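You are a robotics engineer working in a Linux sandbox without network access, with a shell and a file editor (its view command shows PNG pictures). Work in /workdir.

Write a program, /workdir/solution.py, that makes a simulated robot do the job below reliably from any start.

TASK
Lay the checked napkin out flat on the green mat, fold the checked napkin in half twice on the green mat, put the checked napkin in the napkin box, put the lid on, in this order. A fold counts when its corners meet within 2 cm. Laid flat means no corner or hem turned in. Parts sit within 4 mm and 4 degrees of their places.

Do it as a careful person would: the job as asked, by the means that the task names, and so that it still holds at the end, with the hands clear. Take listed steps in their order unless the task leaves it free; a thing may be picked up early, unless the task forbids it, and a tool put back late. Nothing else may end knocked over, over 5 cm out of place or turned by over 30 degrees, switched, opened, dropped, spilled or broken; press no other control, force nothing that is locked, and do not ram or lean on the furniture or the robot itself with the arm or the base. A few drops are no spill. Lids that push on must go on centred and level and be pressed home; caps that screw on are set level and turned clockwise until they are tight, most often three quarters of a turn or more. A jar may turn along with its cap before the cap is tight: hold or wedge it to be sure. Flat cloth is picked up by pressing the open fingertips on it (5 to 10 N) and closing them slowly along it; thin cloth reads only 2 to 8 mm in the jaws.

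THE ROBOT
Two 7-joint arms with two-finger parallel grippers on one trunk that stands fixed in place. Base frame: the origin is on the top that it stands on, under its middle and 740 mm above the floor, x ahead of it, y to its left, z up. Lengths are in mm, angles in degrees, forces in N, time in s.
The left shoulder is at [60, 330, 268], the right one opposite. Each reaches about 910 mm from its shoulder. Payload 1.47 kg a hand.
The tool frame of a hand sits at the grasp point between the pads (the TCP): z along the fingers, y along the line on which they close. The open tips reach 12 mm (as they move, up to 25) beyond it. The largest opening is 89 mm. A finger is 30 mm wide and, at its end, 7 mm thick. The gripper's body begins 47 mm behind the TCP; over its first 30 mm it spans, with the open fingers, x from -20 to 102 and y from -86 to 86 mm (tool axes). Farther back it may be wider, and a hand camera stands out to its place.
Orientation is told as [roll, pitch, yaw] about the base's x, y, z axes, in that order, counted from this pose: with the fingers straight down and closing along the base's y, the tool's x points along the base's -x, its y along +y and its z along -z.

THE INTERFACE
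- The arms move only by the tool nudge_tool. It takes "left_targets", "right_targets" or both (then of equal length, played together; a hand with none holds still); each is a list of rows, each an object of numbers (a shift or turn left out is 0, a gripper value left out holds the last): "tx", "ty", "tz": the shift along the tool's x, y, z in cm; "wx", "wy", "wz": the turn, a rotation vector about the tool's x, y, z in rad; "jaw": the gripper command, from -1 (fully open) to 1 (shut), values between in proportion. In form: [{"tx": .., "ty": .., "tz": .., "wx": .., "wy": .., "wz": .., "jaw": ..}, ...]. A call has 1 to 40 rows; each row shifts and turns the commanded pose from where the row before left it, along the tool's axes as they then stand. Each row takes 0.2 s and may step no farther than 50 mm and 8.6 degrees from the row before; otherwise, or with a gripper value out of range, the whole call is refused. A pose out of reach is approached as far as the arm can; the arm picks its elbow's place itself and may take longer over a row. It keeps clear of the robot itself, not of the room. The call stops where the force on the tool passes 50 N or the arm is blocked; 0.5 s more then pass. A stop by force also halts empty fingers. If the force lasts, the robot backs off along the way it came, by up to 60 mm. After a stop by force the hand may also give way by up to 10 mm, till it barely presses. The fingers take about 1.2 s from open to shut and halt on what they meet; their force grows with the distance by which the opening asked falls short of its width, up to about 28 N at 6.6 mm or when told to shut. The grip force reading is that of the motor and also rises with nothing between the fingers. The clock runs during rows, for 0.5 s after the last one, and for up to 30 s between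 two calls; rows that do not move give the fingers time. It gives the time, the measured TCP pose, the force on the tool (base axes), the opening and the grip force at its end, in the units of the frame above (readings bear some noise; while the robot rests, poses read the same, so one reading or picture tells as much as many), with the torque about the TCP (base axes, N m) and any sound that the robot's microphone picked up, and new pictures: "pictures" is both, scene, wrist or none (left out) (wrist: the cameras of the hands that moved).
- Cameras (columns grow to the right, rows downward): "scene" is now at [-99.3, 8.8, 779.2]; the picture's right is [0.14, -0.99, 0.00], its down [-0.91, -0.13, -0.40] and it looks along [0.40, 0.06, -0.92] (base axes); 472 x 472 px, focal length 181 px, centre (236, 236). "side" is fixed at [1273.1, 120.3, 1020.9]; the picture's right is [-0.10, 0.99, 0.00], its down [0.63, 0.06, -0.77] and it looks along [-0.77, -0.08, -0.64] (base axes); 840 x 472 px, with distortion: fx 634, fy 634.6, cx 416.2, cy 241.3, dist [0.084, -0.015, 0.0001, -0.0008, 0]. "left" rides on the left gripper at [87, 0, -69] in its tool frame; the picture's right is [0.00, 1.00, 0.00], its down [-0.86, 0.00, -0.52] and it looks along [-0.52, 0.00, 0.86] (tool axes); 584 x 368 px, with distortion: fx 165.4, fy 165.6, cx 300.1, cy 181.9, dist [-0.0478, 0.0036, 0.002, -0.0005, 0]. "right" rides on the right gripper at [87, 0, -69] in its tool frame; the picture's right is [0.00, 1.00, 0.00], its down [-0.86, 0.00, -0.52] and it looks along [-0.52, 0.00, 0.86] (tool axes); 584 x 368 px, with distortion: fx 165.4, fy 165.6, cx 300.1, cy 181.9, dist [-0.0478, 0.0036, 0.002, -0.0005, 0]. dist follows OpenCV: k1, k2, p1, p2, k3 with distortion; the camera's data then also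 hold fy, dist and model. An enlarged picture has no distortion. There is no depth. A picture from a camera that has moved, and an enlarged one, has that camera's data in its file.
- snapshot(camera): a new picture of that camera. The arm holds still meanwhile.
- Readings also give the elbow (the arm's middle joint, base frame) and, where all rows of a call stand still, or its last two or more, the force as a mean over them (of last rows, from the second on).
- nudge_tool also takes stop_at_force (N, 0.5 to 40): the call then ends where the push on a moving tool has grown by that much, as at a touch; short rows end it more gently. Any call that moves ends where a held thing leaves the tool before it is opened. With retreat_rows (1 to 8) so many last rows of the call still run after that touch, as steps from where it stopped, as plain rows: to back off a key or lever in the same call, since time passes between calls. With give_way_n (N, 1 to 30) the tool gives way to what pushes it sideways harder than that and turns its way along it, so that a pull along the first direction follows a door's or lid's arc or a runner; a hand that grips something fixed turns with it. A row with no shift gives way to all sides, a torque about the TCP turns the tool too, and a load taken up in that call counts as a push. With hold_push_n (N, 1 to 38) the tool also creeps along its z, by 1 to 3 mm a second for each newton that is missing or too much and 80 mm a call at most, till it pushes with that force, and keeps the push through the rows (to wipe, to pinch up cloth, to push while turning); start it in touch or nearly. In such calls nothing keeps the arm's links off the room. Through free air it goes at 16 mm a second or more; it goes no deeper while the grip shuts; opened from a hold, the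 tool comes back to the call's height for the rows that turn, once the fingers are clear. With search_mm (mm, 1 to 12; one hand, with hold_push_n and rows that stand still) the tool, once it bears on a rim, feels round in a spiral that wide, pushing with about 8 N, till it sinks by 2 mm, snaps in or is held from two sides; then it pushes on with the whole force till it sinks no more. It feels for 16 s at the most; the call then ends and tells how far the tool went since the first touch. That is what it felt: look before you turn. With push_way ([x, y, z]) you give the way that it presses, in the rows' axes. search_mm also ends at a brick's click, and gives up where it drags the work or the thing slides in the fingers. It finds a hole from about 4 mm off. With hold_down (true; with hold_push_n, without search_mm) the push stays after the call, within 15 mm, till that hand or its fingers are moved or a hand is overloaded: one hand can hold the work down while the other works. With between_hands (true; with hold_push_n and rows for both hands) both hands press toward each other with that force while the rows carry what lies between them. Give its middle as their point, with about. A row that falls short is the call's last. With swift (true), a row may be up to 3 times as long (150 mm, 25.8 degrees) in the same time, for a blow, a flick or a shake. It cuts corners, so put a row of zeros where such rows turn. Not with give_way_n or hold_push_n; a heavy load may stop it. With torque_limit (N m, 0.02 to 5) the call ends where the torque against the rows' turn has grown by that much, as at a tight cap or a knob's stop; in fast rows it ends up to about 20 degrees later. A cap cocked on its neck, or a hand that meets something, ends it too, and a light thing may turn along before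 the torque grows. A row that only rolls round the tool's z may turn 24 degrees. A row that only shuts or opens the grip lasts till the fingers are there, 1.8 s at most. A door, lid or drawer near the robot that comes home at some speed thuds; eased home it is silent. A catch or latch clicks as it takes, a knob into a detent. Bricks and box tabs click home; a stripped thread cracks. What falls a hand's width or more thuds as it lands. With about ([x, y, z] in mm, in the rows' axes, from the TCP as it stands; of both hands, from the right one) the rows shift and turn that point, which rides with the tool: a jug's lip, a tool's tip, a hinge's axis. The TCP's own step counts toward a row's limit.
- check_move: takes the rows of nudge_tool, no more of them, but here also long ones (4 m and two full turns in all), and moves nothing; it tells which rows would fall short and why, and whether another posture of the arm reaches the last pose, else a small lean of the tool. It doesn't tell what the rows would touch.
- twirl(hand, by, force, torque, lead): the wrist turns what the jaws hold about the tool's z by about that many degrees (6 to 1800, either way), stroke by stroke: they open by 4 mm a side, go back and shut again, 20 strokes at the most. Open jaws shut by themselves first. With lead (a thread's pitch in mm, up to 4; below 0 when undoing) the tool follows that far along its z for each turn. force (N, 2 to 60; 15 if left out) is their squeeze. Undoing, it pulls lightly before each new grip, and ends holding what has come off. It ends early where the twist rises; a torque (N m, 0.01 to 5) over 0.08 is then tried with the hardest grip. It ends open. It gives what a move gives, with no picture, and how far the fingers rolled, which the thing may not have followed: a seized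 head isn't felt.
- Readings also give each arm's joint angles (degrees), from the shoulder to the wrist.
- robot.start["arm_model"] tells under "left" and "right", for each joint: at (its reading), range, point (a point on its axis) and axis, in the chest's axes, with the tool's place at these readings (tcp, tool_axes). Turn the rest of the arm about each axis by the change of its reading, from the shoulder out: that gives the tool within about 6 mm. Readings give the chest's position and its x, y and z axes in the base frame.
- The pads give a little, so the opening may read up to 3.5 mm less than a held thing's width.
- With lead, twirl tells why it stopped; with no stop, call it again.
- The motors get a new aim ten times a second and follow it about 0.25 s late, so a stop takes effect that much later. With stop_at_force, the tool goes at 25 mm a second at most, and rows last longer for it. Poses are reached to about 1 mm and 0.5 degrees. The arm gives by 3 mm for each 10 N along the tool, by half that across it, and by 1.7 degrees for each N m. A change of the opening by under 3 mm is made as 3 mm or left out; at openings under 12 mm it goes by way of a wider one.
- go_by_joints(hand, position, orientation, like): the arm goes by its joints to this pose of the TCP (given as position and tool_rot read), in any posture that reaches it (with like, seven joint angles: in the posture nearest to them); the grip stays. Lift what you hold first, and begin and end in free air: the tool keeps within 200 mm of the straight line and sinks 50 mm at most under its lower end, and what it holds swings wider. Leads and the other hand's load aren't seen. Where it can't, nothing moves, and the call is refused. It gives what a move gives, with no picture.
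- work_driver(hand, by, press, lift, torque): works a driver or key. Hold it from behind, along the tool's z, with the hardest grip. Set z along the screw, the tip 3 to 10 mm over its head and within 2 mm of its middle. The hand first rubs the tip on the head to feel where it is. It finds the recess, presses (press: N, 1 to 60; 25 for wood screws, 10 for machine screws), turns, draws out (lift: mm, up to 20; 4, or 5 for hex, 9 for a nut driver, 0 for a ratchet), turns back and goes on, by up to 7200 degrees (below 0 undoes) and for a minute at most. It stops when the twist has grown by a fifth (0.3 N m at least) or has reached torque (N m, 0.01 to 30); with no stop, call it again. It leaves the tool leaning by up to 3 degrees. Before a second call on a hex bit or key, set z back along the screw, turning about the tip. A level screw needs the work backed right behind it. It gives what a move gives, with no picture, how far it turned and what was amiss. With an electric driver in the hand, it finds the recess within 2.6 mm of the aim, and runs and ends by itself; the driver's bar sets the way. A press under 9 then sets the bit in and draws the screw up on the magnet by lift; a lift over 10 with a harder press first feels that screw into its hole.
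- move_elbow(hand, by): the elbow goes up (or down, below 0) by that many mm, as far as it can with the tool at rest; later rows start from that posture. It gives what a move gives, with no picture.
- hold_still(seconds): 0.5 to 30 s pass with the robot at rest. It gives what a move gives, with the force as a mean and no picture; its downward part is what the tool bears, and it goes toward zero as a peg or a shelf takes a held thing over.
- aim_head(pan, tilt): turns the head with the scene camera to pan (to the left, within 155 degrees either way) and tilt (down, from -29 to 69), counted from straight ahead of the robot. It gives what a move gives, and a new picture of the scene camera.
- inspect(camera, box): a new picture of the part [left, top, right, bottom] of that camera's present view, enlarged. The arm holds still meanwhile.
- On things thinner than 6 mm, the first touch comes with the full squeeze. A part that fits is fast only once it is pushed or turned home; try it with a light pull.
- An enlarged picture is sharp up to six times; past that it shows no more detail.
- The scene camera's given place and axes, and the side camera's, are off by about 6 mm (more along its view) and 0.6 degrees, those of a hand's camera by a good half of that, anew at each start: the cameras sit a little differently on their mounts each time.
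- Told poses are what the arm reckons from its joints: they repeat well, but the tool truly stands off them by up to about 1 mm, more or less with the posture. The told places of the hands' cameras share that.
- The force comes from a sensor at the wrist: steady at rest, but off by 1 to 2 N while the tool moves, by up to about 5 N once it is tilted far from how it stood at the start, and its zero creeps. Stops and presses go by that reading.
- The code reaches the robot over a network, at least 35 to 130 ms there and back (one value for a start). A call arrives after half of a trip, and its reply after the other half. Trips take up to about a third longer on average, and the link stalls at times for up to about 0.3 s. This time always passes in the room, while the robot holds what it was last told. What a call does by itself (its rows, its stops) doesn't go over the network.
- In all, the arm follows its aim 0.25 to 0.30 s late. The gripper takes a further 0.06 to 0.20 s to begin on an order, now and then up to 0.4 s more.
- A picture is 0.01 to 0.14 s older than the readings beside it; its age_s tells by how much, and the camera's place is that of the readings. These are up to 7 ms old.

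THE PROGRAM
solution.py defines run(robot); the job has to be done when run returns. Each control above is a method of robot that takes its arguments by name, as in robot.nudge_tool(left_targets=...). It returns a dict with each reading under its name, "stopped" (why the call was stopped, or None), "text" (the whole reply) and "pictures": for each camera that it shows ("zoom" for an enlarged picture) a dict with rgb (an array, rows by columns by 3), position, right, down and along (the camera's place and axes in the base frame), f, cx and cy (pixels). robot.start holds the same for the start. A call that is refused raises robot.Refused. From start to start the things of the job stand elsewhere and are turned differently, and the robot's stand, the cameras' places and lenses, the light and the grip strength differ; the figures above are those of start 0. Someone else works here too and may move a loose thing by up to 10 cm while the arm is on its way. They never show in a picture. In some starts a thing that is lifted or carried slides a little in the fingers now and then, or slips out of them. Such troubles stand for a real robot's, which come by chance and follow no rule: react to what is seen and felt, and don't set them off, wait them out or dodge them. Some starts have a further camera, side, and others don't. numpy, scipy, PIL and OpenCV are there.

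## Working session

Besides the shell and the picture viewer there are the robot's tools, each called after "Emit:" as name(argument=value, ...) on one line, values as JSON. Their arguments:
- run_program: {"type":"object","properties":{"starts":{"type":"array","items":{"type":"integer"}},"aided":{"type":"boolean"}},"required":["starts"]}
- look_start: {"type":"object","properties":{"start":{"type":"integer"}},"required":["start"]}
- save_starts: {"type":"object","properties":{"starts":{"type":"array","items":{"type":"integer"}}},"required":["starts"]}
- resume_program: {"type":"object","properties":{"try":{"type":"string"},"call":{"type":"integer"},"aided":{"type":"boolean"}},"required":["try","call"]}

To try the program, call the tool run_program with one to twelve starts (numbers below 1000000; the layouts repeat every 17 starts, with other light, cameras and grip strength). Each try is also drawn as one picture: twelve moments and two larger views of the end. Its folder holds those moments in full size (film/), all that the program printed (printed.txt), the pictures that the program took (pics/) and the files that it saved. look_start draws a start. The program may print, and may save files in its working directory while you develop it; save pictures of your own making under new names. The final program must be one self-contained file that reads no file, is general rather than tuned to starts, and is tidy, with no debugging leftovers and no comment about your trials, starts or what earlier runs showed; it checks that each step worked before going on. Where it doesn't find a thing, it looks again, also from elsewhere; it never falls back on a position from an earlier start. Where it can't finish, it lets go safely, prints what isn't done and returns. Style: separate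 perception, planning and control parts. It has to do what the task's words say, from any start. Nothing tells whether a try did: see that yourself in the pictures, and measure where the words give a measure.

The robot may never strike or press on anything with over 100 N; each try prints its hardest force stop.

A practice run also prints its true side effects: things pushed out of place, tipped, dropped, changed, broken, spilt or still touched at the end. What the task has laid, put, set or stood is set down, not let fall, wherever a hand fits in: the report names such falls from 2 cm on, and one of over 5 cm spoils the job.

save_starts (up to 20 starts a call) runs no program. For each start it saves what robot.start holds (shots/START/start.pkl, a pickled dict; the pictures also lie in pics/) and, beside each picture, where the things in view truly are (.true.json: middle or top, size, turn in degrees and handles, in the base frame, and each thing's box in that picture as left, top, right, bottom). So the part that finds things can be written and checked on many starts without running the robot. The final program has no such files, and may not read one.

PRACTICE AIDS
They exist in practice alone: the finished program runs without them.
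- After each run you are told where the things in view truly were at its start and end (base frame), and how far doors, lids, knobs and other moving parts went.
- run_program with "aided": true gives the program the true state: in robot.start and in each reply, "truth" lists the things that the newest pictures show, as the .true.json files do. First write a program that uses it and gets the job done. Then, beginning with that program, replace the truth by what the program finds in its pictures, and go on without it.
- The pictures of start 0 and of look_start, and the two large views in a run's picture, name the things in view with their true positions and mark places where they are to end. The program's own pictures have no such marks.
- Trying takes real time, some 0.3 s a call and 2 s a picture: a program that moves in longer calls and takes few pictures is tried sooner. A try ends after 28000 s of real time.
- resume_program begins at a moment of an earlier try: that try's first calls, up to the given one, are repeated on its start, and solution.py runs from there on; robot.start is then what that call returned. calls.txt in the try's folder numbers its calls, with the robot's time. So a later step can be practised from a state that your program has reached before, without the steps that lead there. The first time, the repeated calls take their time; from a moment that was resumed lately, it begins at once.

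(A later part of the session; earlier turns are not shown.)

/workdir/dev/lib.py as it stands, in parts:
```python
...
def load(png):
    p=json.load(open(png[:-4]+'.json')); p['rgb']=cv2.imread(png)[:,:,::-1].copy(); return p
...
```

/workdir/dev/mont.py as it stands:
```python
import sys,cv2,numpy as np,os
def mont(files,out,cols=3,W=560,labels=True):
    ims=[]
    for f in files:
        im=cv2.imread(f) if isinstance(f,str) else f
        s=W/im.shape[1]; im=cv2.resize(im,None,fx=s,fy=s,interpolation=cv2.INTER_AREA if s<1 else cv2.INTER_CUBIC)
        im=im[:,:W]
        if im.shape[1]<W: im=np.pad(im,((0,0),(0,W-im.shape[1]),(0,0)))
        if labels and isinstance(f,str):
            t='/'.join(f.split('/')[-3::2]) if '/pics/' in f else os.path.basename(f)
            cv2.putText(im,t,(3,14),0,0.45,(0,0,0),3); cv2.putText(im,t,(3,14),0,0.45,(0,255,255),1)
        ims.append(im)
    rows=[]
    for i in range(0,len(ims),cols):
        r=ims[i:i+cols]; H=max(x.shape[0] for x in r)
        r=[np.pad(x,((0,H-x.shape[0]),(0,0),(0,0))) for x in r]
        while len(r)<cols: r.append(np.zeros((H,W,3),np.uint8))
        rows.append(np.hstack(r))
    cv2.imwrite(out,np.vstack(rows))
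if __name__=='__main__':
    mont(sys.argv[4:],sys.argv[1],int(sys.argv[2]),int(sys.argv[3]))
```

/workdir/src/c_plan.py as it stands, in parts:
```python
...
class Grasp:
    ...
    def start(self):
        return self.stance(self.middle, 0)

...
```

```bash
cd /workdir; cat dev/rel.sh; for s in 8 14 7; do echo == $s; grep -E "STAGE|REL|RESULT|INFO|SETBACK|FOLD|PACK" runs/039_start$s/log.txt | sed -n '/STAGE flat/,$p' | cut -c1-170; done; for s in 8 14; do grep -B1 "STAGE" runs/039_start$s/log.txt | grep -oE "c[0-9.]+\]|STAGE.*" | paste - - ; done
```

```text
#!/bin/bash
cd /workdir; r=$1; shift; for s in "$@"; do echo "=== $s"; sed -n '/STAGE flat/,$p' runs/${r}_start$s/log.txt | grep -E "NOTE (REL|RESULT|SETB|plan|FOLD|PACK|INFO)" | grep -vE "${SKIP:-zzzz}" | sed 's/  NOTE //; s/, /,/g; s/REL //' | cut -c1-150; done
== 8
  NOTE STAGE flat call 142
  NOTE REL before [[-154, -155, 1], [-155, 157, 3], [155, -154, 1], [148, 154, 1]]
  NOTE REL pinched [[-140, -157, 1], [-142, 158, 3], [140, -156, 1], [137, 159, 1]]
  NOTE REL hang [[236, -157, 32], [226, 156, 37], [236, -155, 34], [234, 159, 41]]
  NOTE REL landed [[158, -156, 3], [155, 158, 1], [156, -155, 4], [153, 160, 1]]
  NOTE REL end [[158, -156, 3], [153, 159, 1], [157, -155, 4], [151, 160, 1]]
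  NOTE RESULT [2, 2, 314, 315, 315, 316] top 15.0
  NOTE STAGE folded once call 159
  NOTE FOLD 1 [159.7 317.8 160.9 323.3] 5.5 [6.4 1.5 0.6 7.4]
  NOTE INFO is_folded True
  NOTE REL before [[-156, 74, 1], [-155, 76, 1], [159, 78, 4], [160, 79, 3]]
  NOTE REL tent [[-146, 56, 2], [-147, 59, 1], [143, 54, 4], [149, 56, 4]]
  NOTE INFO straddle [3.1]
  NOTE REL pinched [[-115, 78, 1], [-126, 75, 1], [115, 73, 5], [129, 72, 5]]
  NOTE REL hang [[216, 76, 51], [232, 77, 36], [252, 82, 56], [254, 79, 36]]
  NOTE REL landed [[137, 78, 8], [158, 70, 1], [143, 73, 6], [160, 73, 4]]
  NOTE REL end [[136, 79, 8], [156, 71, 1], [141, 74, 6], [158, 74, 4]]
  NOTE RESULT [5, 7, 16, 17, 23, 23] top 22.0
  NOTE STAGE folded twice call 182
  NOTE FOLD 2 [160.6 161.5 164.2 174.3] 6.3 [6.1 8.6 2.6 7.2]
  NOTE INFO is_folded True
  NOTE REL before [[122, 64, 6], [118, 69, 8], [137, 59, 1], [139, 62, 4]]
  NOTE INFO scoop {'left': np.float64(0.7920783474398583), 'right': np.float64(-0.527921652560142)} [3.1, 2.3]
  NOTE REL pinched [[125, 65, 6], [120, 70, 7], [140, 60, 1], [141, 63, 5]]
  NOTE REL hang [[246, 63, 48], [240, 68, 44], [243, 67, 32], [248, 62, 31]]
  NOTE REL landed [[146, 66, 7], [145, 73, 6], [159, 67, 5], [160, 65, 6]]
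  NOTE REL end [[145, 66, 7], [144, 73, 7], [158, 67, 5], [160, 65, 6]]
  NOTE RESULT [3, 7, 13, 15, 15, 18] top 18.0
  NOTE STAGE relaid call 200
  NOTE FOLD 2 [161.7 167.9 176.4 162. ] 6.6 [9.1 1.7 7.6 7. ]
  NOTE INFO packing middle
  NOTE REL before [[127, 73, 7], [141, 67, 5], [143, 65, 6], [128, 66, 7]]
  NOTE INFO scoop {'left': np.float64(0.20207834743985842)} [2.3]
  NOTE REL pinched [[132, 71, 7], [146, 65, 5], [147, 62, 6], [132, 63, 7]]
  NOTE REL hang [[8, 50, 43], [22, 53, 32], [45, 60, 33], [56, 32, 48]]
  NOTE REL landed [[-13, 74, 10], [0, 70, 12], [0, 68, 18], [-7, 49, 11]]
  NOTE STAGE packed call 221
  NOTE REL end [[-13, 74, 10], [0, 71, 11], [0, 68, 17], [-11, 50, 9]]
  NOTE RESULT [7, 13, 16, 23, 24, 24] top 24.0
  NOTE PACK [168.9 175.1] np.float64(0.93) 92.9
== 14
  NOTE STAGE flat call 132
  NOTE REL before [[-155, -151, 10], [-148, 155, 5], [149, -159, 6], [157, 156, 1]]
  NOTE REL pinched [[-140, -156, 10], [-137, 159, 7], [136, -158, 6], [141, 157, 1]]
  NOTE REL hang [[220, -160, 38], [232, 154, 37], [250, -155, 40], [234, 156, 37]]
  NOTE REL landed [[156, -160, 1], [154, 157, 1], [154, -156, 10], [156, 159, 1]]
  NOTE REL end [[155, -160, 1], [154, 157, 1], [154, -156, 10], [156, 159, 1]]
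  NOTE RESULT [3, 10, 313, 315, 317, 319] top 18.0
  NOTE STAGE folded once call 149
  NOTE FOLD 1 [164.6 318.4 159.2 325. ] 6.7 [9.5 2.1 1.1 6.5]
  NOTE INFO is_folded True
  NOTE REL before [[-155, 75, 1], [-157, 77, 1], [158, 71, 10], [162, 72, 1]]
  NOTE REL tent [[-144, 60, 1], [-144, 60, 2], [144, 52, 12], [152, 56, 1]]
  NOTE INFO straddle [3.1]
  NOTE REL pinched [[-120, 78, 1], [-111, 83, 1], [118, 69, 9], [133, 70, 1]]
  NOTE REL hang [[236, 76, 33], [240, 81, 49], [274, 74, 57], [240, 81, 33]]
  NOTE REL landed [[154, 83, 1], [129, 94, 2], [139, 86, 10], [155, 90, 1]]
  NOTE REL end [[153, 82, 1], [128, 93, 2], [138, 85, 12], [154, 89, 1]]
  NOTE RESULT [7, 16, 19, 20, 26, 27] top 24.0
  NOTE STAGE folded twice call 172
  NOTE FOLD 2 [162.5 162.4 166.5 176.3] 6.1 [4.  5.1 2.8 8.7]
  NOTE INFO is_folded True
  NOTE INFO packing middle
  NOTE REL before [[143, 68, 1], [127, 66, 12], [118, 76, 2], [141, 61, 1]]
  NOTE INFO scoop {'left': np.float64(1.3820783474398581)} [2.9]
  NOTE REL pinched [[147, 65, 1], [127, 65, 13], [123, 74, 2], [145, 60, 1]]
  NOTE REL hang [[15, 42, 35], [22, 53, 58], [-3, 37, 40], [8, 38, 39]]
  NOTE REL landed [[-4, 64, 6], [-27, 70, 14], [-9, 45, 6], [-8, 62, 5]]
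  NOTE STAGE packed call 192
  NOTE REL end [[-4, 64, 6], [-27, 70, 14], [-9, 45, 6], [-8, 62, 5]]
  NOTE RESULT [5, 17, 19, 22, 25, 32] top 29.0
  NOTE PACK [171.3 163.9] np.float64(0.92) 89.1
== 7
  NOTE STAGE flat call 142
  NOTE REL before [[-159, -153, 1], [-147, 151, 1], [156, -156, 1], [159, 151, 10]]
  NOTE REL pinched [[-143, -159, 1], [-137, 148, 1], [141, -155, 1], [145, 151, 10]]
  NOTE REL hang [[237, -153, 31], [234, 145, 38], [240, -154, 34], [239, 149, 31]]
  NOTE REL landed [[156, -159, 12], [155, 152, 7], [157, -157, 12], [160, 152, 8]]
  NOTE REL end [[157, -160, 11], [155, 152, 7], [158, -157, 10], [161, 151, 9]]
  NOTE RESULT [3, 6, 308, 309, 311, 312] top 14.0
  NOTE STAGE folded once call 159
  NOTE FOLD 1 [162.2 313.6 160.8 317.8] 3.0 [2.5 0.9 0.5 4.6]
  NOTE INFO is_folded True
  NOTE REL before [[-157, 72, 7], [-156, 78, 9], [155, 78, 11], [152, 79, 10]]
  NOTE REL tent [[-148, 50, 7], [-148, 55, 8], [148, 54, 9], [145, 52, 8]]
  NOTE INFO straddle [2.9]
  NOTE REL pinched [[-120, 68, 10], [-113, 78, 8], [121, 71, 12], [112, 73, 4]]
  NOTE REL hang [[231, 76, 38], [221, 88, 54], [250, 78, 39], [239, 80, 54]]
  NOTE REL landed [[149, 82, 1], [137, 91, 1], [151, 85, 17], [139, 85, 7]]
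  NOTE REL end [[149, 81, 1], [137, 90, 1], [149, 84, 17], [137, 84, 6]]
  NOTE RESULT [8, 13, 15, 16, 16, 21] top 17.0
  NOTE STAGE folded twice call 182
  NOTE FOLD 2 [156.7 163.4 167.8 169.2] 6.8 [2.4 5.9 3.8 8.7]
  NOTE INFO is_folded True
  NOTE INFO packing kite
  NOTE REL before [[180, 13, 1], [181, -2, 1], [183, 0, 17], [175, 9, 6]]
  NOTE INFO scoop {'left': np.float64(1.0441920317407778)} [2.3]
  NOTE REL pinched [[177, 11, 1], [177, -4, 1], [178, -2, 18], [172, 7, 7]]
  NOTE REL hang [[73, 50, 30], [84, 31, 21], [103, -11, 27], [105, 3, 37]]
  NOTE REL landed [[80, 58, 5], [100, 35, 5], [100, -30, 13], [100, -17, 5]]
  NOTE STAGE packed call 202
  NOTE REL end [[80, 58, 5], [100, 35, 5], [100, -30, 14], [100, -17, 5]]
  NOTE RESULT [16, 31, 52, 65, 78, 91] top 24.0
  NOTE PACK [171.7 191.8] np.float64(0.87) 88.6
c89.3]	STAGE unfold call 73
c121.6]	STAGE unfold call 85
c154.0]	STAGE unfold call 98
c177.5]	STAGE unfold call 111
c205.8]	STAGE unfold call 124
c239.3]	STAGE unfold call 142
STAGE flat call 142	STAGE folded once call 159
STAGE folded twice call 182	STAGE relaid call 200
c380.4]	STAGE packed call 221
c93.1]	STAGE unfold call 73
c125.2]	STAGE unfold call 86
c160.8]	STAGE unfold call 103
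c192.9]	STAGE unfold call 116
c225.9]	STAGE unfold call 132
STAGE flat call 132	STAGE folded once call 149
STAGE folded twice call 172	c327.6]
STAGE packed call 192	
```

```bash
cd /workdir; ls runs | grep -E "^03[0-9]" | tr '\n' ' '; echo; grep -nE "NOTE (SETB|plan|STAGE|TROUBLE|MOVED|mat|locate)|^    !" runs/039_start2/log.txt | cut -c1-220 | head -70; ls runs/039_start2 | head -80 | tr '\n' ' '
```

```text
030_start6 031_start2 032_start2 033_start2 034_start2 035_start2 036_start2 037_start2 038_start2 039_start1 039_start10 039_start11 039_start13 039_start14 039_start16 039_start2 039_start3 039_start4 039_start5 039_start7 039_start8 
14:  NOTE locate box True Block(centre=array([455.3, 230.9]), yaw=np.float64(87.81740189180839), side=np.float64(198.76091446555873), top=40.0, foot=0.0)
31:  NOTE locate lid True Block(centre=array([ 359.3, -206.3]), yaw=np.float64(48.3457981445084), side=np.float64(210.26587025622888), top=24.0, foot=0.0)
47:  NOTE mat Mat(low=array([ 138., -246.]), high=array([591., 354.]))
53:  NOTE locate box True Block(centre=array([457.3, 230.4]), yaw=np.float64(87.75851832824134), side=np.float64(200.9491154251262), top=40.0, foot=0.0)
66:  NOTE locate box True Block(centre=array([465.3, 383.6]), yaw=np.float64(89.45136956460361), side=np.float64(201.05771751621972), top=40.0, foot=0.0)
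72:  NOTE locate lid True Block(centre=array([ 358.5, -208.4]), yaw=np.float64(47.76221828856567), side=np.float64(212.1355477395184), top=24.0, foot=0.0)
79:    ! stopped in row 3 (right hand): the force on the tool changed by as much as was asked; the commanded pose now lies on the row's line, as far along as the tool got
88:  NOTE locate lid True Block(centre=array([ 441.8, -383.9]), yaw=np.float64(90.3092669709078), side=np.float64(211.83041384080772), top=24.0, foot=0.0)
92:  NOTE STAGE unfold call 73
96:    ! every row is in reach
97:  NOTE plan tip w308 r t-136 c90 -450
111:  NOTE STAGE unfold call 86
115:    ! every row is in reach
116:  NOTE plan loose w414 rl t-6 c0 -296
123:    ! stopped in row 8 (right hand): the force on the tool changed by as much as was asked; the commanded pose now lies on the row's line, as far along as the tool got
131:  NOTE STAGE unfold call 99
135:    ! every row is in reach
136:  NOTE plan loose w308 rl t41 c180 -344
143:    ! stopped in row 5 (left hand): the force on the tool changed by as much as was asked; the commanded pose now lies on the row's line, as far along as the tool got
151:  NOTE STAGE unfold call 112
155:    ! every row is in reach
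156:  NOTE plan hem w308 rl t-1 c0 -368
167:    ! stopped in row 2 (left hand): the force on the tool changed by as much as was asked; the commanded pose now lies on the row's line, as far along as the tool got
176:  NOTE STAGE unfold call 130
180:    ! every row is in reach
181:  NOTE plan hem w308 lr t-2 c180 -368
196:  NOTE STAGE unfold call 144
198:  NOTE STAGE flat call 144
200:    ! left hand out of reach, approached as far as the arm can: row 23 (row 23: the arm would meet the other arm; short by 19.0 mm and 0.0 degrees)
201:  NOTE SETBACK approach the left hand fell short of its aim
203:    ! left hand out of reach, approached as far as the arm can: row 7 (row 7: the arm would meet the other arm; short by 1.0 mm and 3.0 degrees)
204:  NOTE SETBACK approach the left hand fell short of its aim
207:    ! every row is in reach
208:  NOTE plan middle w318 rl t1 c-90 -235
234:  NOTE STAGE folded once call 163
239:    ! every row is in reach
240:  NOTE plan middle w164 rl t0 c0 -235
275:  NOTE STAGE folded twice call 186
calls.txt film film.png log.txt peek_0153_pinched_r.png peek_0154_pinched_l.png peek_0157_hang_l.png peek_0159_landed_l.png peek_0171_tent_l.png peek_0176_pinched_r.png peek_0177_pinched_l.png peek_0180_hang_l.png peek_0182_landed_l.png pics printed.txt solution.py state_0073.pkl state_0086.pkl state_0099.pkl state_0112.pkl state_0130.pkl state_0144.pkl state_0163.pkl state_0186.pkl top_01.png top_02.png top_03.png top_04.png top_05.png top_06.png top_07.png top_08.png 
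```

```bash
cd /workdir; sed -n 196,210p runs/039_start2/log.txt | cut -c1-330; cat runs/039_start2/printed.txt | tail -20
```

```text
  NOTE STAGE unfold call 144
  NOTE flat? [316.1 317.4 315.8 314.5] stray 4.2 short [1.9 6.4 2.6 2.1] skew 11.1 share 1.06
  NOTE STAGE flat call 144
[145 871s c255.4] nudge 25  l:[211.1   7.6 113.4] [ -0.2  -0.1 178.6] F[0.1, -0.1, 0.1] M[0.0, 0.02, 0.0] o29.6 g0 j[40, 13, 54] r:[619.8 -13.  109.9] [ -0.2   0.  178.7] F[-0.2, -0.2, 0.1] M[0.02, -0.04, -0.02] o30.0 g0 j[120, 50, 6]
    ! left hand out of reach, approached as far as the arm can: row 23 (row 23: the arm would meet the other arm; short by 19.0 mm and 0.0 degrees)
  NOTE SETBACK approach the left hand fell short of its aim
[146 874s c257.8] nudge 23  l:[225.1   3.7 112.8] [  0.    0.  132.5] F[-0.2, -0.6, 0.0] M[0.06, -0.03, 0.0] o29.6 g0 j[20, 5, 12] r:[601.4 -11.7 110.3] [ -0.2   0.1 178.7] F[-0.1, 0.1, 0.1] M[-0.02, -0.03, -0.01] o30.0 g0 j[120, 48, 6]
    ! left hand out of reach, approached as far as the arm can: row 7 (row 7: the arm would meet the other arm; short by 1.0 mm and 3.0 degrees)
  NOTE SETBACK approach the left hand fell short of its aim
[147 883s c265.8] nudge 34  l:[549.3 -10.1 108.8] [ -0.2   0.  178.4] F[-0.4, 0.0, 0.0] M[-0.01, -0.05, 0.0] o29.6 g0 j[5, -3, 35] r:[265.1  -2.9 111.4] [  0.1  -0.3 178.9] F[-0.2, -0.1, 0.2] M[0.03, -0.05, 0.0] o30.0 g0 j[151, -4, 62]
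[148 884s c265.8] check 15 
    ! every row is in reach
  NOTE plan middle w318 rl t1 c-90 -235
  NOTE REL before [[-152, -163, 1], [-153, 146, 7], [156, -153, 6], [152, 156, 6]]
[149 887s c267.1] nudge 3  l:[551.  -11.1  27.6] [ -0.1   0.1 178.9] F[0.0, -0.5, 0.2] M[0.06, 0.0, 0.0] o29.6 g0 j[4, -4, 36] r:[266.8  -4.1  26.9] [  0.2  -0.2 178.8] F[-0.1, -0.3, 0.3] M[0.05, -0.05, -0.01] o30.0 g0 j[150, 11, 50]
Traceback (most recent call last):
  File "solution.py", line 1874, in run
    try: (experiment if 'experiment' in globals() else _run)(DEV.wrap(robot))
         ~~~~~~~~~~~~~~~~~~~~~~~~~~~~~~~~~~~~~~~~~~~~~~~~~~~^^^^^^^^^^^^^^^^^
  File "solution.py", line 1910, in experiment
    cloth,toward=job.fold_once(cloth); cloth,toward=job.fold_again(cloth,toward)
                                                    ~~~~~~~~~~~~~~^^^^^^^^^^^^^^
  File "solution.py", line 1684, in fold_again
    raise Setback('the second fold is askew')
<run_path>.Setback: the second fold is askew
```

View /workdir/runs/039_start2/film.png

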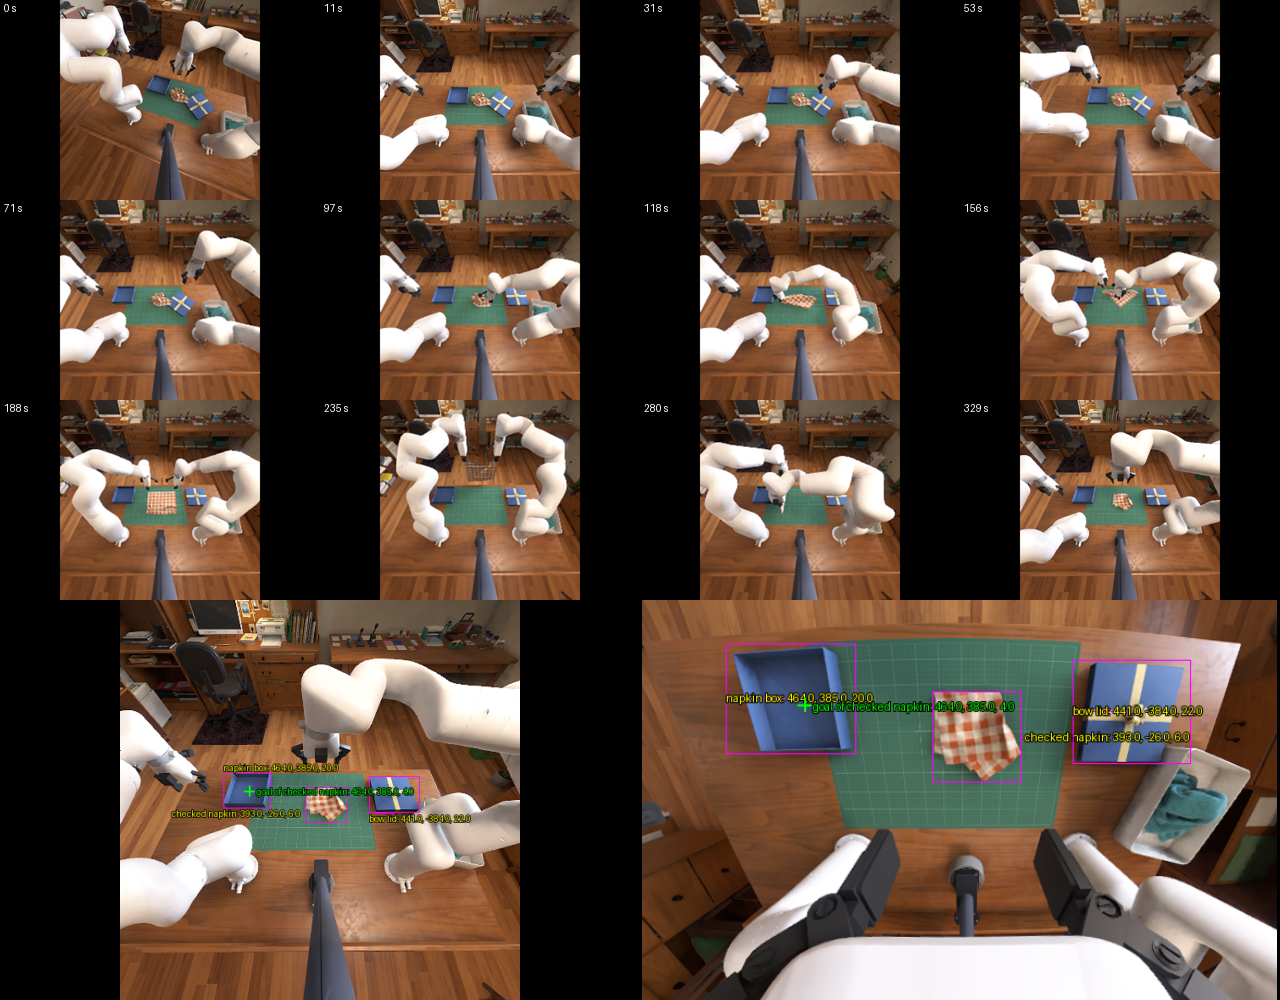

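```bash
cd /workdir; python3 - <<'E'
import re,glob
for f in sorted(glob.glob('runs/039_start*/log.txt')):
    J={'l':[], 'r':[]}
    for l in open(f):
        m=re.match(r'\[(\d+) ',l)
        if not m: continue
        for h,j in re.findall(r'([lr]):\[.*?j\[(-?\d+),',l): J[h].append((int(m.group(1)),int(j)))
    print(f[5:18],*[f"{h}: {min(j for _,j in J[h])}..{max(j for _,j in J[h])}" for h in 'lr'])
    if 'start2' in f:
        print(' '.join(f'{n}:{j}' for n,j in J['r']))
E
grep -n "elbow" runs/039_start2/calls.txt | head -3; head -5 runs/039_start2/calls.txt; grep -n "clock" start0/*.txt 2>/dev/null | head; python3 -c "
import pickle,glob
d=pickle.load(open(sorted(glob.glob('/workdir/shots/2/start.pkl'))[0],'rb')); 
import pprint; pprint.pprint(d['arm_model']['right'],width=200,compact=True); print(d['right_joint angles'],d['right_elbow'])"
```

```text
039_start1/lo l: -26..64 r: -18..44
039_start10/l l: -25..126 r: -17..138
039_start11/l l: -24..61 r: -18..125
039_start13/l l: -25..40 r: -25..110
039_start14/l l: -33..31 r: -43..139
039_start16/l l: -23..38 r: -149..18
039_start2/lo l: -21..45 r: -18..152
1:-16 3:-16 5:-16 7:-16 10:-16 13:-16 16:-16 19:-16 22:10 25:-4 28:-2 31:24 34:18 37:37 39:-18 41:-18 44:-18 52:-18 55:8 57:10 60:24 61:26 62:27 63:27 64:7 65:7 66:7 67:7 68:7 71:43 74:22 76:21 77:21 78:21 79:22 80:19 81:19 82:38 83:39 84:42 87:41 89:36 90:36 91:36 92:38 93:27 94:24 95:30 96:34 97:44 100:44 102:37 103:37 104:37 105:38 106:39 107:39 108:55 109:48 110:55 113:57 115:46 116:45 117:45 118:47 119:45 120:45 121:45 122:46 123:30 124:29 125:129 126:129 127:126 128:56 131:47 133:63 134:63 135:63 136:60 137:43 138:43 139:58 140:59 141:51 142:56 145:120 146:120 147:151 149:150 150:150 151:150 152:148 155:147 156:147 158:131 160:133 161:149 164:132 166:143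 167:143 168:143 169:140 170:135 175:135 178:152 179:152 181:144 183:140 184:151
039_start3/lo l: -10..124 r: -16..120
039_start4/lo l: -78..35 r: -33..117
039_start5/lo l: -20..47 r: -19..44
039_start7/lo l: -15..73 r: -29..31
039_start8/lo l: -56..65 r: -15..153
1 5.2 s nudge_tool
2 6.6 s aim_head
3 7.7 s nudge_tool
4 8.8 s aim_head
5 10.0 s nudge_tool
{'at': [43.67, 3.73, 5.25, 96.78, -0.34, 79.46, -131.09],
 'axis': [[0.0, 0.0, 1.0], [-0.6905, 0.7233, 0.0], [0.0471, 0.045, 0.9979], [-0.7536, 0.6573, 0.006], [0.6455, 0.7417, -0.1823], [-0.7543, 0.6565, 0.0002], [0.0004, 0.0007, -1.0]],
 'point': [[60.0, -330.0, 0.0], [60.0, -330.0, 0.0], [73.8, -316.8, 292.4], [108.2, -277.3, 289.0], [338.9, -12.9, 302.8], [338.9, -12.9, 302.8], [388.9, 44.4, 205.8]],
 'range': [[-175.0, 175.0], [-116.0, 118.0], [-175.0, 175.0], [-3.0, 181.0], [-175.0, 175.0], [-95.0, 178.0], [-175.0, 175.0]],
 'slides': [False, False, False, False, False, False, False],
 'tcp': [388.9, 44.5, 56.0],
 'tool_axes': [[-1.0, -0.001, -0.0004], [-0.001, 1.0, 0.0007], [0.0004, 0.0007, -1.0]]}
[43.7, 3.7, 5.2, 96.8, -0.3, 79.5, -131.1] [107.9, -276.9, 557.1]
```

```bash
cd /workdir; ls runs/039_start2/film; python3 dev/mont.py v/m.png 3 470 runs/039_start2/film/0[6-9]* runs/039_start2/film/1[01]*; sed -n 170,184p runs/039_start2/log.txt | cut -c1-300; sed -n 236,280p runs/039_start2/log.txt | grep "^\[" | cut -c1-260
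```

```text
00_0s.png
01_11s.png
02_31s.png
03_53s.png
04_71s.png
05_97s.png
06_118s.png
07_156s.png
08_188s.png
09_235s.png
10_280s.png
11_329s.png
[126 732s c214.9] nudge 2 {'hold_push_n': 3} l:[504.9 140.   27.4] [ 0.   0.1 90.1] F[-1.1, -1.3, 2.8] M[0.03, -0.03, 0.01] o2.0 g24 j[-7, 5, -70] r:[ 504.3 -143.2   26.6] [  0.   -0.3 -90.3] F[-1.2, 0.2, 3.7] M[0.05, -0.02, 0.01] o2.0 g24 j[129, 41, -95]
[127 747s c218.6] nudge 11  l:[529.  140.   56.5] [ 0.   0.  90.1] F[-0.4, -0.1, 0.0] M[0.0, -0.05, 0.0] o26.0 g0 j[-7, 4, -71] r:[ 528.4 -143.4   55.1] [ -0.2  -0.1 -90.3] F[-0.1, 0.0, 0.0] M[-0.01, -0.02, -0.01] o25.6 g0 j[126, 38, -94]
[128 751s c222.0] nudge 14  l:[300.7 480.9 259.8] [  0.1  -0.1 180. ] F[-0.4, -0.2, 0.1] M[0.02, -0.05, 0.0] o88.8 g0 j[-21, -14, -18] r:[319.8   0.4 369.9] [ -0.2  12.2 179.8] F[0.1, 0.2, -0.3] M[-0.02, 0.01, -0.02] o88.8 g0 j[56, 37, 19]
[129 753s c222.0] snaps  {'camera': 'right'}
  TRUE napkin [[243, -162, 7], [534, -141, 1], [531, 154, 5], [230, 144, 4]] open 0.95 top 12.0 d [292, 295, 301, 306, 428, 417]
[130 755s c222.0] inspe  {'camera': 'right', 'box': [137, 22, 417, 219]}
  NOTE STAGE unfold call 130
  NOTE flat? [310.8 313.2 315.5 309.4] stray 11.3 short [ 3.7  0.4 16.1  1.6] skew 15.5 share 1.03
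[131 760s c226.3] nudge 13  l:[237.8 136.1 109.8] [-0.1 -0.1 92.2] F[-0.2, 0.1, 0.3] M[-0.02, -0.03, 0.0] o25.6 g0 j[3, 2, -42] r:[ 250.2 -145.1  109.5] [  0.   -0.2 -87.6] F[-0.3, 0.1, 0.1] M[-0.02, -0.04, 0.0] o26.4 g0 j[47, 37, -76]
[132 761s c226.3] check 14 
    ! every row is in reach
  NOTE plan hem w308 lr t-2 c180 -368
[133 763s c227.7] nudge 3  l:[239.4 136.4  27.8] [ 0.1  0.  92.4] F[-0.3, 0.0, 0.2] M[-0.02, -0.05, 0.0] o25.6 g0 j[3, 2, -42] r:[ 250.8 -144.2   27.5] [  0.   -0.3 -87.8] F[-0.3, -0.3, 0.2] M[0.04, -0.05, 0.0] o26.4 g0 j[63, 40, -75]
[134 767s c228.7] nudge 2 {'hold_push_n': 5.0} l:[239.9 136.1  26.2] [-0.2  0.1 92.4] F[-0.8, 1.0, 5.2] M[0.03, -0.14, 0.02] o25.6 g0 j[3, 2, -42] r:[ 251.2 -143.9   26.4] [  0.3  -0.2 -87.9] F[-0.1, -1.6, 6.2] M[-0.02, -0.14, -0.02] o26.4 g1 j[63, 39, -74]
[135 775s c230.2] nudge 1 {'hold_push_n': 5.0} l:[239.8 135.9  26. ] [ 0.3  0.2 91.9] F[-0.4, -0.4, 2.7] M[-0.01, -0.06, -0.01] o1.6 g24 j[3, 2, -43] r:[ 251.  -143.6   26.2] [ -0.1  -0.2 -87.9] F[-0.6, 0.0, 2.1] M[0.01, -0.06, 0.0] o1.6 g24 j[63, 39, -75]
[164 1004s c296.5] nudge 13  l:[386.5  67.3 111.8] [ -0.1  -0.2 -90.4] F[0.3, 0.6, 0.5] M[-0.09, 0.05, 0.0] o30.0 g0 j[34, 0, 129] r:[387.6 -64.2 109.4] [ 0.   0.1 89.7] F[0.0, -0.1, 0.3] M[0.0, 0.0, -0.02] o30.0 g0 j[132, 2, 128]
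[165 1005s c296.5] check 15 
[166 1008s c297.9] nudge 3  r:[386.  -61.6  27.2] [ 0.1  0.1 89.8] F[-0.2, -0.3, 0.6] M[0.04, -0.04, -0.02] o30.0 g0 j[143, 21, 114]
[167 1013s c299.0] nudge 2 {'hold_push_n': 5.0} r:[386.6 -61.1  26.7] [ 0.  -0.1 89.8] F[-1.4, -1.6, 7.1] M[0.02, 0.0, -0.01] o30.0 g0 j[143, 21, 114]
[168 1047s c304.6] nudge 1 {'hold_push_n': 5.0} r:[386.6 -61.3  26.6] [-0.4  0.1 89.9] F[0.3, 0.2, 4.4] M[0.04, 0.02, -0.01] o2.8 g7 j[143, 21, 114]
[169 1055s c305.5] nudge 1  r:[385.8 -62.4  37.8] [ 0.1  0.1 89.8] F[0.2, -0.1, 0.3] M[0.01, 0.02, -0.02] o2.8 g7 j[140, 19, 116]
[170 1069s c306.9] nudge 4  r:[387.2 -62.2  75. ] [ 0.1  0.1 89.9] F[-0.1, -0.3, 0.1] M[0.04, -0.03, -0.01] o2.8 g7 j[135, 11, 122]
[171 1072s c306.9] inspe  {'camera': 'left', 'box': [110, 50, 490, 310]}
[172 1085s c308.7] nudge 5  l:[388.1  67.5  30.1] [  0.   -0.2 -90.5] F[0.1, -0.1, 0.7] M[0.0, 0.0, 0.0] o44.0 g0 j[29, -14, 138]
[173 1098s c310.6] nudge 1  l:[389.4  67.4  31.2] [  0.1  -0.2 -90.3] F[0.6, -0.2, 3.8] M[0.06, -0.05, -0.02] o2.0 g24 j[29, -14, 139]
[174 1103s c311.4] nudge 1  l:[388.   68.2  43.7] [ -0.1  -0.2 -90.3] F[0.1, 0.0, -0.3] M[-0.02, 0.01, -0.02] o2.0 g24 j[30, -11, 137]
[175 1112s c312.7] nudge 3  l:[387.3  67.3  73.9] [ -0.1  -0.2 -90.3] F[0.1, -0.3, 0.3] M[0.03, 0.03, -0.01] o2.0 g24 j[32, -6, 133] r:[387.3 -62.2  74.8] [ 0.1  0.1 89.8] F[0.0, -0.2, 0.0] M[0.02, 0.0, -0.01] o2.8 g7 j[135, 11, 122]
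[176 1115s c312.7] inspe  {'camera': 'right', 'box': [110, 50, 490, 310]}
[177 1117s c312.7] inspe  {'camera': 'left', 'box': [110, 50, 490, 310]}
[178 1143s c316.2] nudge 13  l:[251.4  65.7 202.9] [  0.1  -0.2 -89.8] F[0.3, 0.0, 0.0] M[-0.01, 0.06, -0.02] o2.0 g23 j[33, 19, 128] r:[251.9 -65.9 202. ] [-0.1 -0.1 89.8] F[0.0, 0.1, -0.2] M[-0.01, -0.03, -0.02] o2.8 g7 j[152, -16, 158]
[179 1156s c317.5] nudge 3  l:[251.8  65.7 203. ] [  0.1  -0.2 -89.8] F[0.3, 0.1, 0.1] M[-0.02, 0.06, -0.02] o2.0 g24 j[33, 19, 128] r:[252.3 -65.7 202. ] [ 0.  -0.1 89.8] F[0.0, -0.1, -0.2] M[0.02, 0.01, -0.01] o2.8 g7 j[152, -16, 158]
[180 1159s c317.5] inspe  {'camera': 'left', 'box': [110, 50, 490, 310]}
[181 1211s c323.1] nudge 24  l:[473.6  65.5  29.5] [  0.   -0.1 -89.8] F[-1.1, 0.4, 3.5] M[0.0, -0.03, -0.01] o2.0 g23 j[28, -20, 137] r:[472.4 -64.3  28.7] [ 0.  -0.1 89.8] F[-0.1, -0.1, 1.3] M[0.01, -0.02, -0.01] o2.4 g6 j[144, 28, 103]
[182 1214s c323.1] inspe  {'camera': 'left', 'box': [110, 50, 490, 310]}
[183 1227s c325.3] nudge 7  l:[486.9  65.6  60.4] [  0.    0.  -89.8] F[-0.1, -0.2, 0.3] M[0.02, -0.02, -0.01] o28.0 g0 j[29, -17, 134] r:[486.6 -65.2  60.2] [ 0.  -0.1 89.8] F[0.1, 0.0, -0.1] M[0.0, 0.01, -0.01] o27.6 g0 j[140, 25, 104]
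[184 1231s c328.9] nudge 15  l:[299.7 479.1 260.5] [  0.    0.1 179.7] F[0.0, 0.1, 0.6] M[-0.02, 0.0, -0.01] o88.8 g0 j[-7, -5, -28] r:[319.6   1.  369.5] [   0.2   12.  -179.7] F[0.4, 0.0, -0.2] M[-0.01, 0.06, -0.01] o88.8 g0 j[151, -21, 67]
[185 1232s c328.9] snaps  {'camera': 'right'}
[186 1234s c328.9] inspe  {'camera': 'right', 'box': [135, 22, 416, 218]}
```

View /workdir/v/m.png

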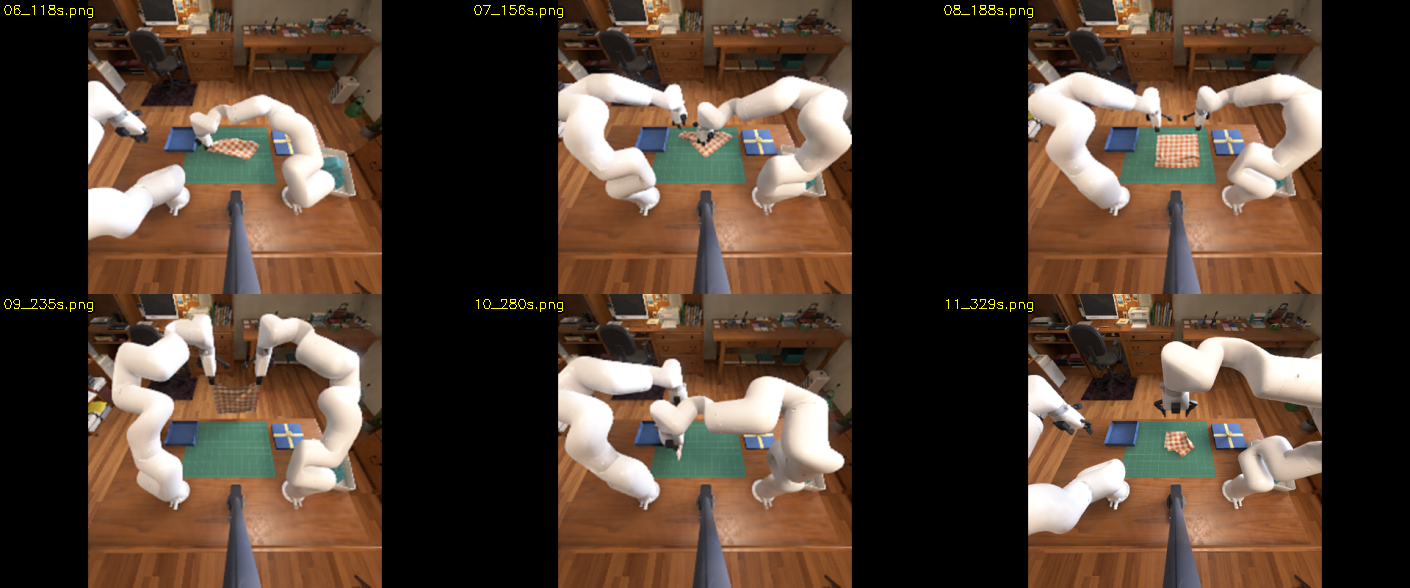

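```bash
cd /workdir; python3 - <<'E'
import cv2,glob,json,numpy as np
fs=sorted(glob.glob('runs/039_start2/film/*'))
ims=[cv2.resize(cv2.imread(f)[100:240,210:380],None,fx=2.4,fy=2.4,interpolation=cv2.INTER_CUBIC) for f in (fs[1],fs[3],fs[4],fs[5],fs[6],fs[8])]
print(cv2.imread(fs[1]).shape)
cv2.imwrite('v/m.png',np.vstack([np.hstack(ims[:3]),np.hstack(ims[3:])]))
for s in range(17):
    T={}
    for f in glob.glob(f'shots/{s}/pics/*.true.json'):
        d=json.load(open(f)); d=d if isinstance(d,list) else d.get('things',d)
        for t in d: T[t['name']]=t
    if s==2: print({k:{a:b for a,b in v.items() if a not in('box',)} for k,v in T.items() if 'napkin' not in k})
    print(s,[(k,v.get('centre'),v.get('yaw')) for k,v in T.items() if 'checked' not in k])
E
sed -n 66,90p runs/039_start2/log.txt | cut -c1-200
```

```text
(400, 640, 3)
0 [('green mat', None, 90.0), ('napkin box', [253.0, 158.0, 20.0], -163.0), ('bow lid', [307.0, -322.0, 22.0], -24.0)]
1 [('green mat', None, 90.0), ('napkin box', [404.0, 256.0, 20.0], -71.0), ('bow lid', [346.0, -241.0, 22.0], 1.0)]
{'green mat': {'name': 'green mat', 'top': [365.0, 50.0, 0.0], 'size': [600.0, 450.0], 'yaw': 90.0}, 'bow lid': {'name': 'bow lid', 'centre': [358.0, -209.0, 22.0], 'size': [212.0, 212.0, 44.0], 'yaw': 138.0, 'tilt': 0, 'foot_top_z': [0.0, 44.0]}}
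2 [('green mat', None, 90.0), ('napkin box', [456.0, 231.0, 20.0], 88.0), ('bow lid', [358.0, -209.0, 22.0], 138.0)]
3 [('green mat', None, 90.0), ('napkin box', [345.0, 248.0, 20.0], -158.0), ('bow lid', [368.0, -260.0, 22.0], -38.0)]
4 [('green mat', None, 90.0), ('napkin box', [288.0, 306.0, 20.0], -10.0), ('bow lid', [280.0, -213.0, 22.0], -101.0)]
5 [('green mat', None, 90.0), ('napkin box', [398.0, 225.0, 20.0], 141.0), ('bow lid', [436.0, -314.0, 22.0], -29.0)]
6 [('green mat', None, 90.0), ('napkin box', [416.0, 122.0, 20.0], -102.0), ('bow lid', [394.0, -446.0, 22.0], 91.0)]
7 [('green mat', None, 90.0), ('napkin box', [516.0, 263.0, 20.0], -10.0), ('bow lid', [467.0, -303.0, 22.0], 89.0)]
8 [('green mat', None, 90.0), ('napkin box', [309.0, 169.0, 20.0], -151.0), ('bow lid', [294.0, -331.0, 22.0], 148.0)]
9 [('green mat', None, 90.0), ('napkin box', [337.0, 121.0, 20.0], 168.0), ('bow lid', [318.0, -288.0, 22.0], 57.0)]
10 [('green mat', None, 90.0), ('napkin box', [378.0, 108.0, 20.0], 133.0), ('bow lid', [363.0, -360.0, 22.0], 57.0)]
11 [('green mat', None, 90.0), ('napkin box', [398.0, 247.0, 20.0], 42.0), ('bow lid', [342.0, -184.0, 22.0], -69.0)]
12 [('green mat', None, 90.0), ('napkin box', [312.0, 223.0, 20.0], 57.0), ('bow lid', [390.0, -433.0, 22.0], -173.0)]
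13 [('green mat', None, 90.0), ('napkin box', [341.0, 155.0, 20.0], -114.0), ('bow lid', [458.0, -328.0, 22.0], -79.0)]
14 [('green mat', None, 90.0), ('napkin box', [431.0, 63.0, 20.0], -30.0), ('bow lid', [411.0, -434.0, 22.0], 27.0)]
15 [('green mat', None, 90.0), ('napkin box', [453.0, 89.0, 20.0], 167.0), ('bow lid', [510.0, -434.0, 22.0], 98.0)]
16 [('green mat', None, 90.0), ('napkin box', [518.0, 37.0, 20.0], -107.0), ('bow lid', [442.0, -468.0, 22.0], -145.0)]
  NOTE locate box True Block(centre=array([465.3, 383.6]), yaw=np.float64(89.45136956460361), side=np.float64(201.05771751621972), top=40.0, foot=0.0)
[55 105s c71.1] nudge 8  l:[300.  480.6 259.6] [   0.     0.2 -179.9] F[-0.2, 0.0, 0.0] M[0.0, -0.02, 0.0] o88.8 g0 j[-6, -4, -28] r:[ 359.4 -209.3  339.1] [   0.1    0.2 -157.9] F[0.1, -0.1, -0.2] M[
[56 107s c71.1] snaps  {'camera': 'right'}
[57 109s c73.5] nudge 4  l:[299.8 479.6 259.5] [   0.     0.2 -179.9] F[-0.1, 0.1, 0.1] M[-0.02, -0.01, 0.0] o88.8 g0 j[-6, -4, -28] r:[ 358.4 -208.8  229.8] [   0.1   -0.1 -157.9] F[0.1, 0.2, 0.0] M[
[58 110s c73.5] snaps  {'camera': 'right'}
[59 112s c73.5] inspe  {'camera': 'right', 'box': [186, 0, 391, 216]}
  NOTE locate lid True Block(centre=array([ 358.5, -208.4]), yaw=np.float64(47.76221828856567), side=np.float64(212.1355477395184), top=24.0, foot=0.0)
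[60 115s c76.6] nudge 9  l:[299.9 480.4 261. ] [   0.    -0.3 -179.9] F[0.0, 0.0, 0.3] M[-0.01, 0.01, 0.0] o72.0 g0 j[-6, -4, -28] r:[ 357.8 -208.5  110.1] [  0.    0.  137.7] F[0.1, 0.4, -0.1] M[-0.0
[61 117s c77.7] nudge 2  r:[ 358.6 -207.9   69.1] [  0.1  -0.1 137.7] F[0.0, -0.1, -0.3] M[0.01, 0.0, 0.0] o72.0 g0 j[26, 9, 58]
[62 119s c79.3] nudge 5 {'stop_at_force': 8} r:[ 358.9 -208.2   48.5] [  0.    0.  137.7] F[-0.2, 0.0, 0.0] M[-0.01, -0.03, 0.0] o72.0 g0 j[27, 6, 60]
[63 122s c81.3] nudge 1  r:[ 358.9 -208.7   49.4] [  0.1  -0.1 137.6] F[-0.5, 0.3, 1.4] M[0.38, -0.15, 0.11] o44.8 g23 j[27, 7, 60]
[64 135s c83.8] nudge 9  r:[ 441.1 -385.2   57.6] [  0.2   0.  179.7] F[-0.1, 0.0, -0.9] M[-0.01, -0.02, 0.0] o44.8 g24 j[7, -1, -7]
[65 149s c85.3] nudge 3 {'stop_at_force': 3} r:[ 441.2 -384.1   49.2] [   0.1   -0.1 -179.8] F[0.0, -0.1, -0.8] M[0.02, -0.01, 0.0] o44.8 g24 j[7, -1, -7]
    ! stopped in row 3 (right hand): the force on the tool changed by as much as was asked; the commanded pose now lies on the row's line, as far along as the tool got
[66 150s c86.8] nudge 1  r:[ 441.3 -384.2   49.2] [   0.1   -0.1 -179.8] F[-0.1, -0.1, -0.2] M[0.02, -0.02, 0.0] o68.8 g0 j[7, -1, -7]
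[67 152s c88.0] nudge 3  r:[ 440.9 -384.1  110.1] [   0.1    0.  -179.8] F[-0.1, -0.1, -0.1] M[0.03, -0.02, -0.01] o68.8 g0 j[7, 1, -9]
[68 154s c89.5] nudge 4  l:[299.8 480.4 259.5] [   0.    -0.3 -179.8] F[0.2, 0.0, -0.1] M[-0.02, 0.04, 0.0] o88.8 g0 j[-6, -4, -28] r:[ 440.8 -384.2  229.8] [  0.2   0.1 171.9] F[0.1, 0.1, -0.5] M[-0.
[69 156s c89.5] snaps  {'camera': 'right'}
  TRUE napkin [[490, -5, 9], [449, 87, 1], [452, 62, 7], [332, -109, 1]] open 0.25 top 54.0 d [101, 26, 209, 189, 77, 228]
  TRUE bow lid [441.0, -384.0, 22.0] -179.0 tilt 0 [0.0, 44.0]
  TRUE washing tub [214.0, -572.0, 35.0] 165.0 tilt 0 [0.0, 70.0]
[70 157s c89.5] inspe  {'camera': 'right', 'box': [191, 25, 376, 210]}
  NOTE locate lid True Block(centre=array([ 441.8, -383.9]), yaw=np.float64(90.3092669709078), side=np.float64(211.83041384080772), top=24.0, foot=0.0)
[71 161s c92.9] nudge 11  l:[299.8 480.4 259.7] [   0.    -0.3 -179.8] F[0.2, 0.1, -0.1] M[-0.02, 0.04, 0.0] o88.8 g0 j[-6, -4, -28] r:[319.7  -0.5 370.6] [ -0.1  12.4 179.7] F[0.3, -0.2, -0.5] M[0.03
[72 162s c92.9] snaps  {'camera': 'right'}
```

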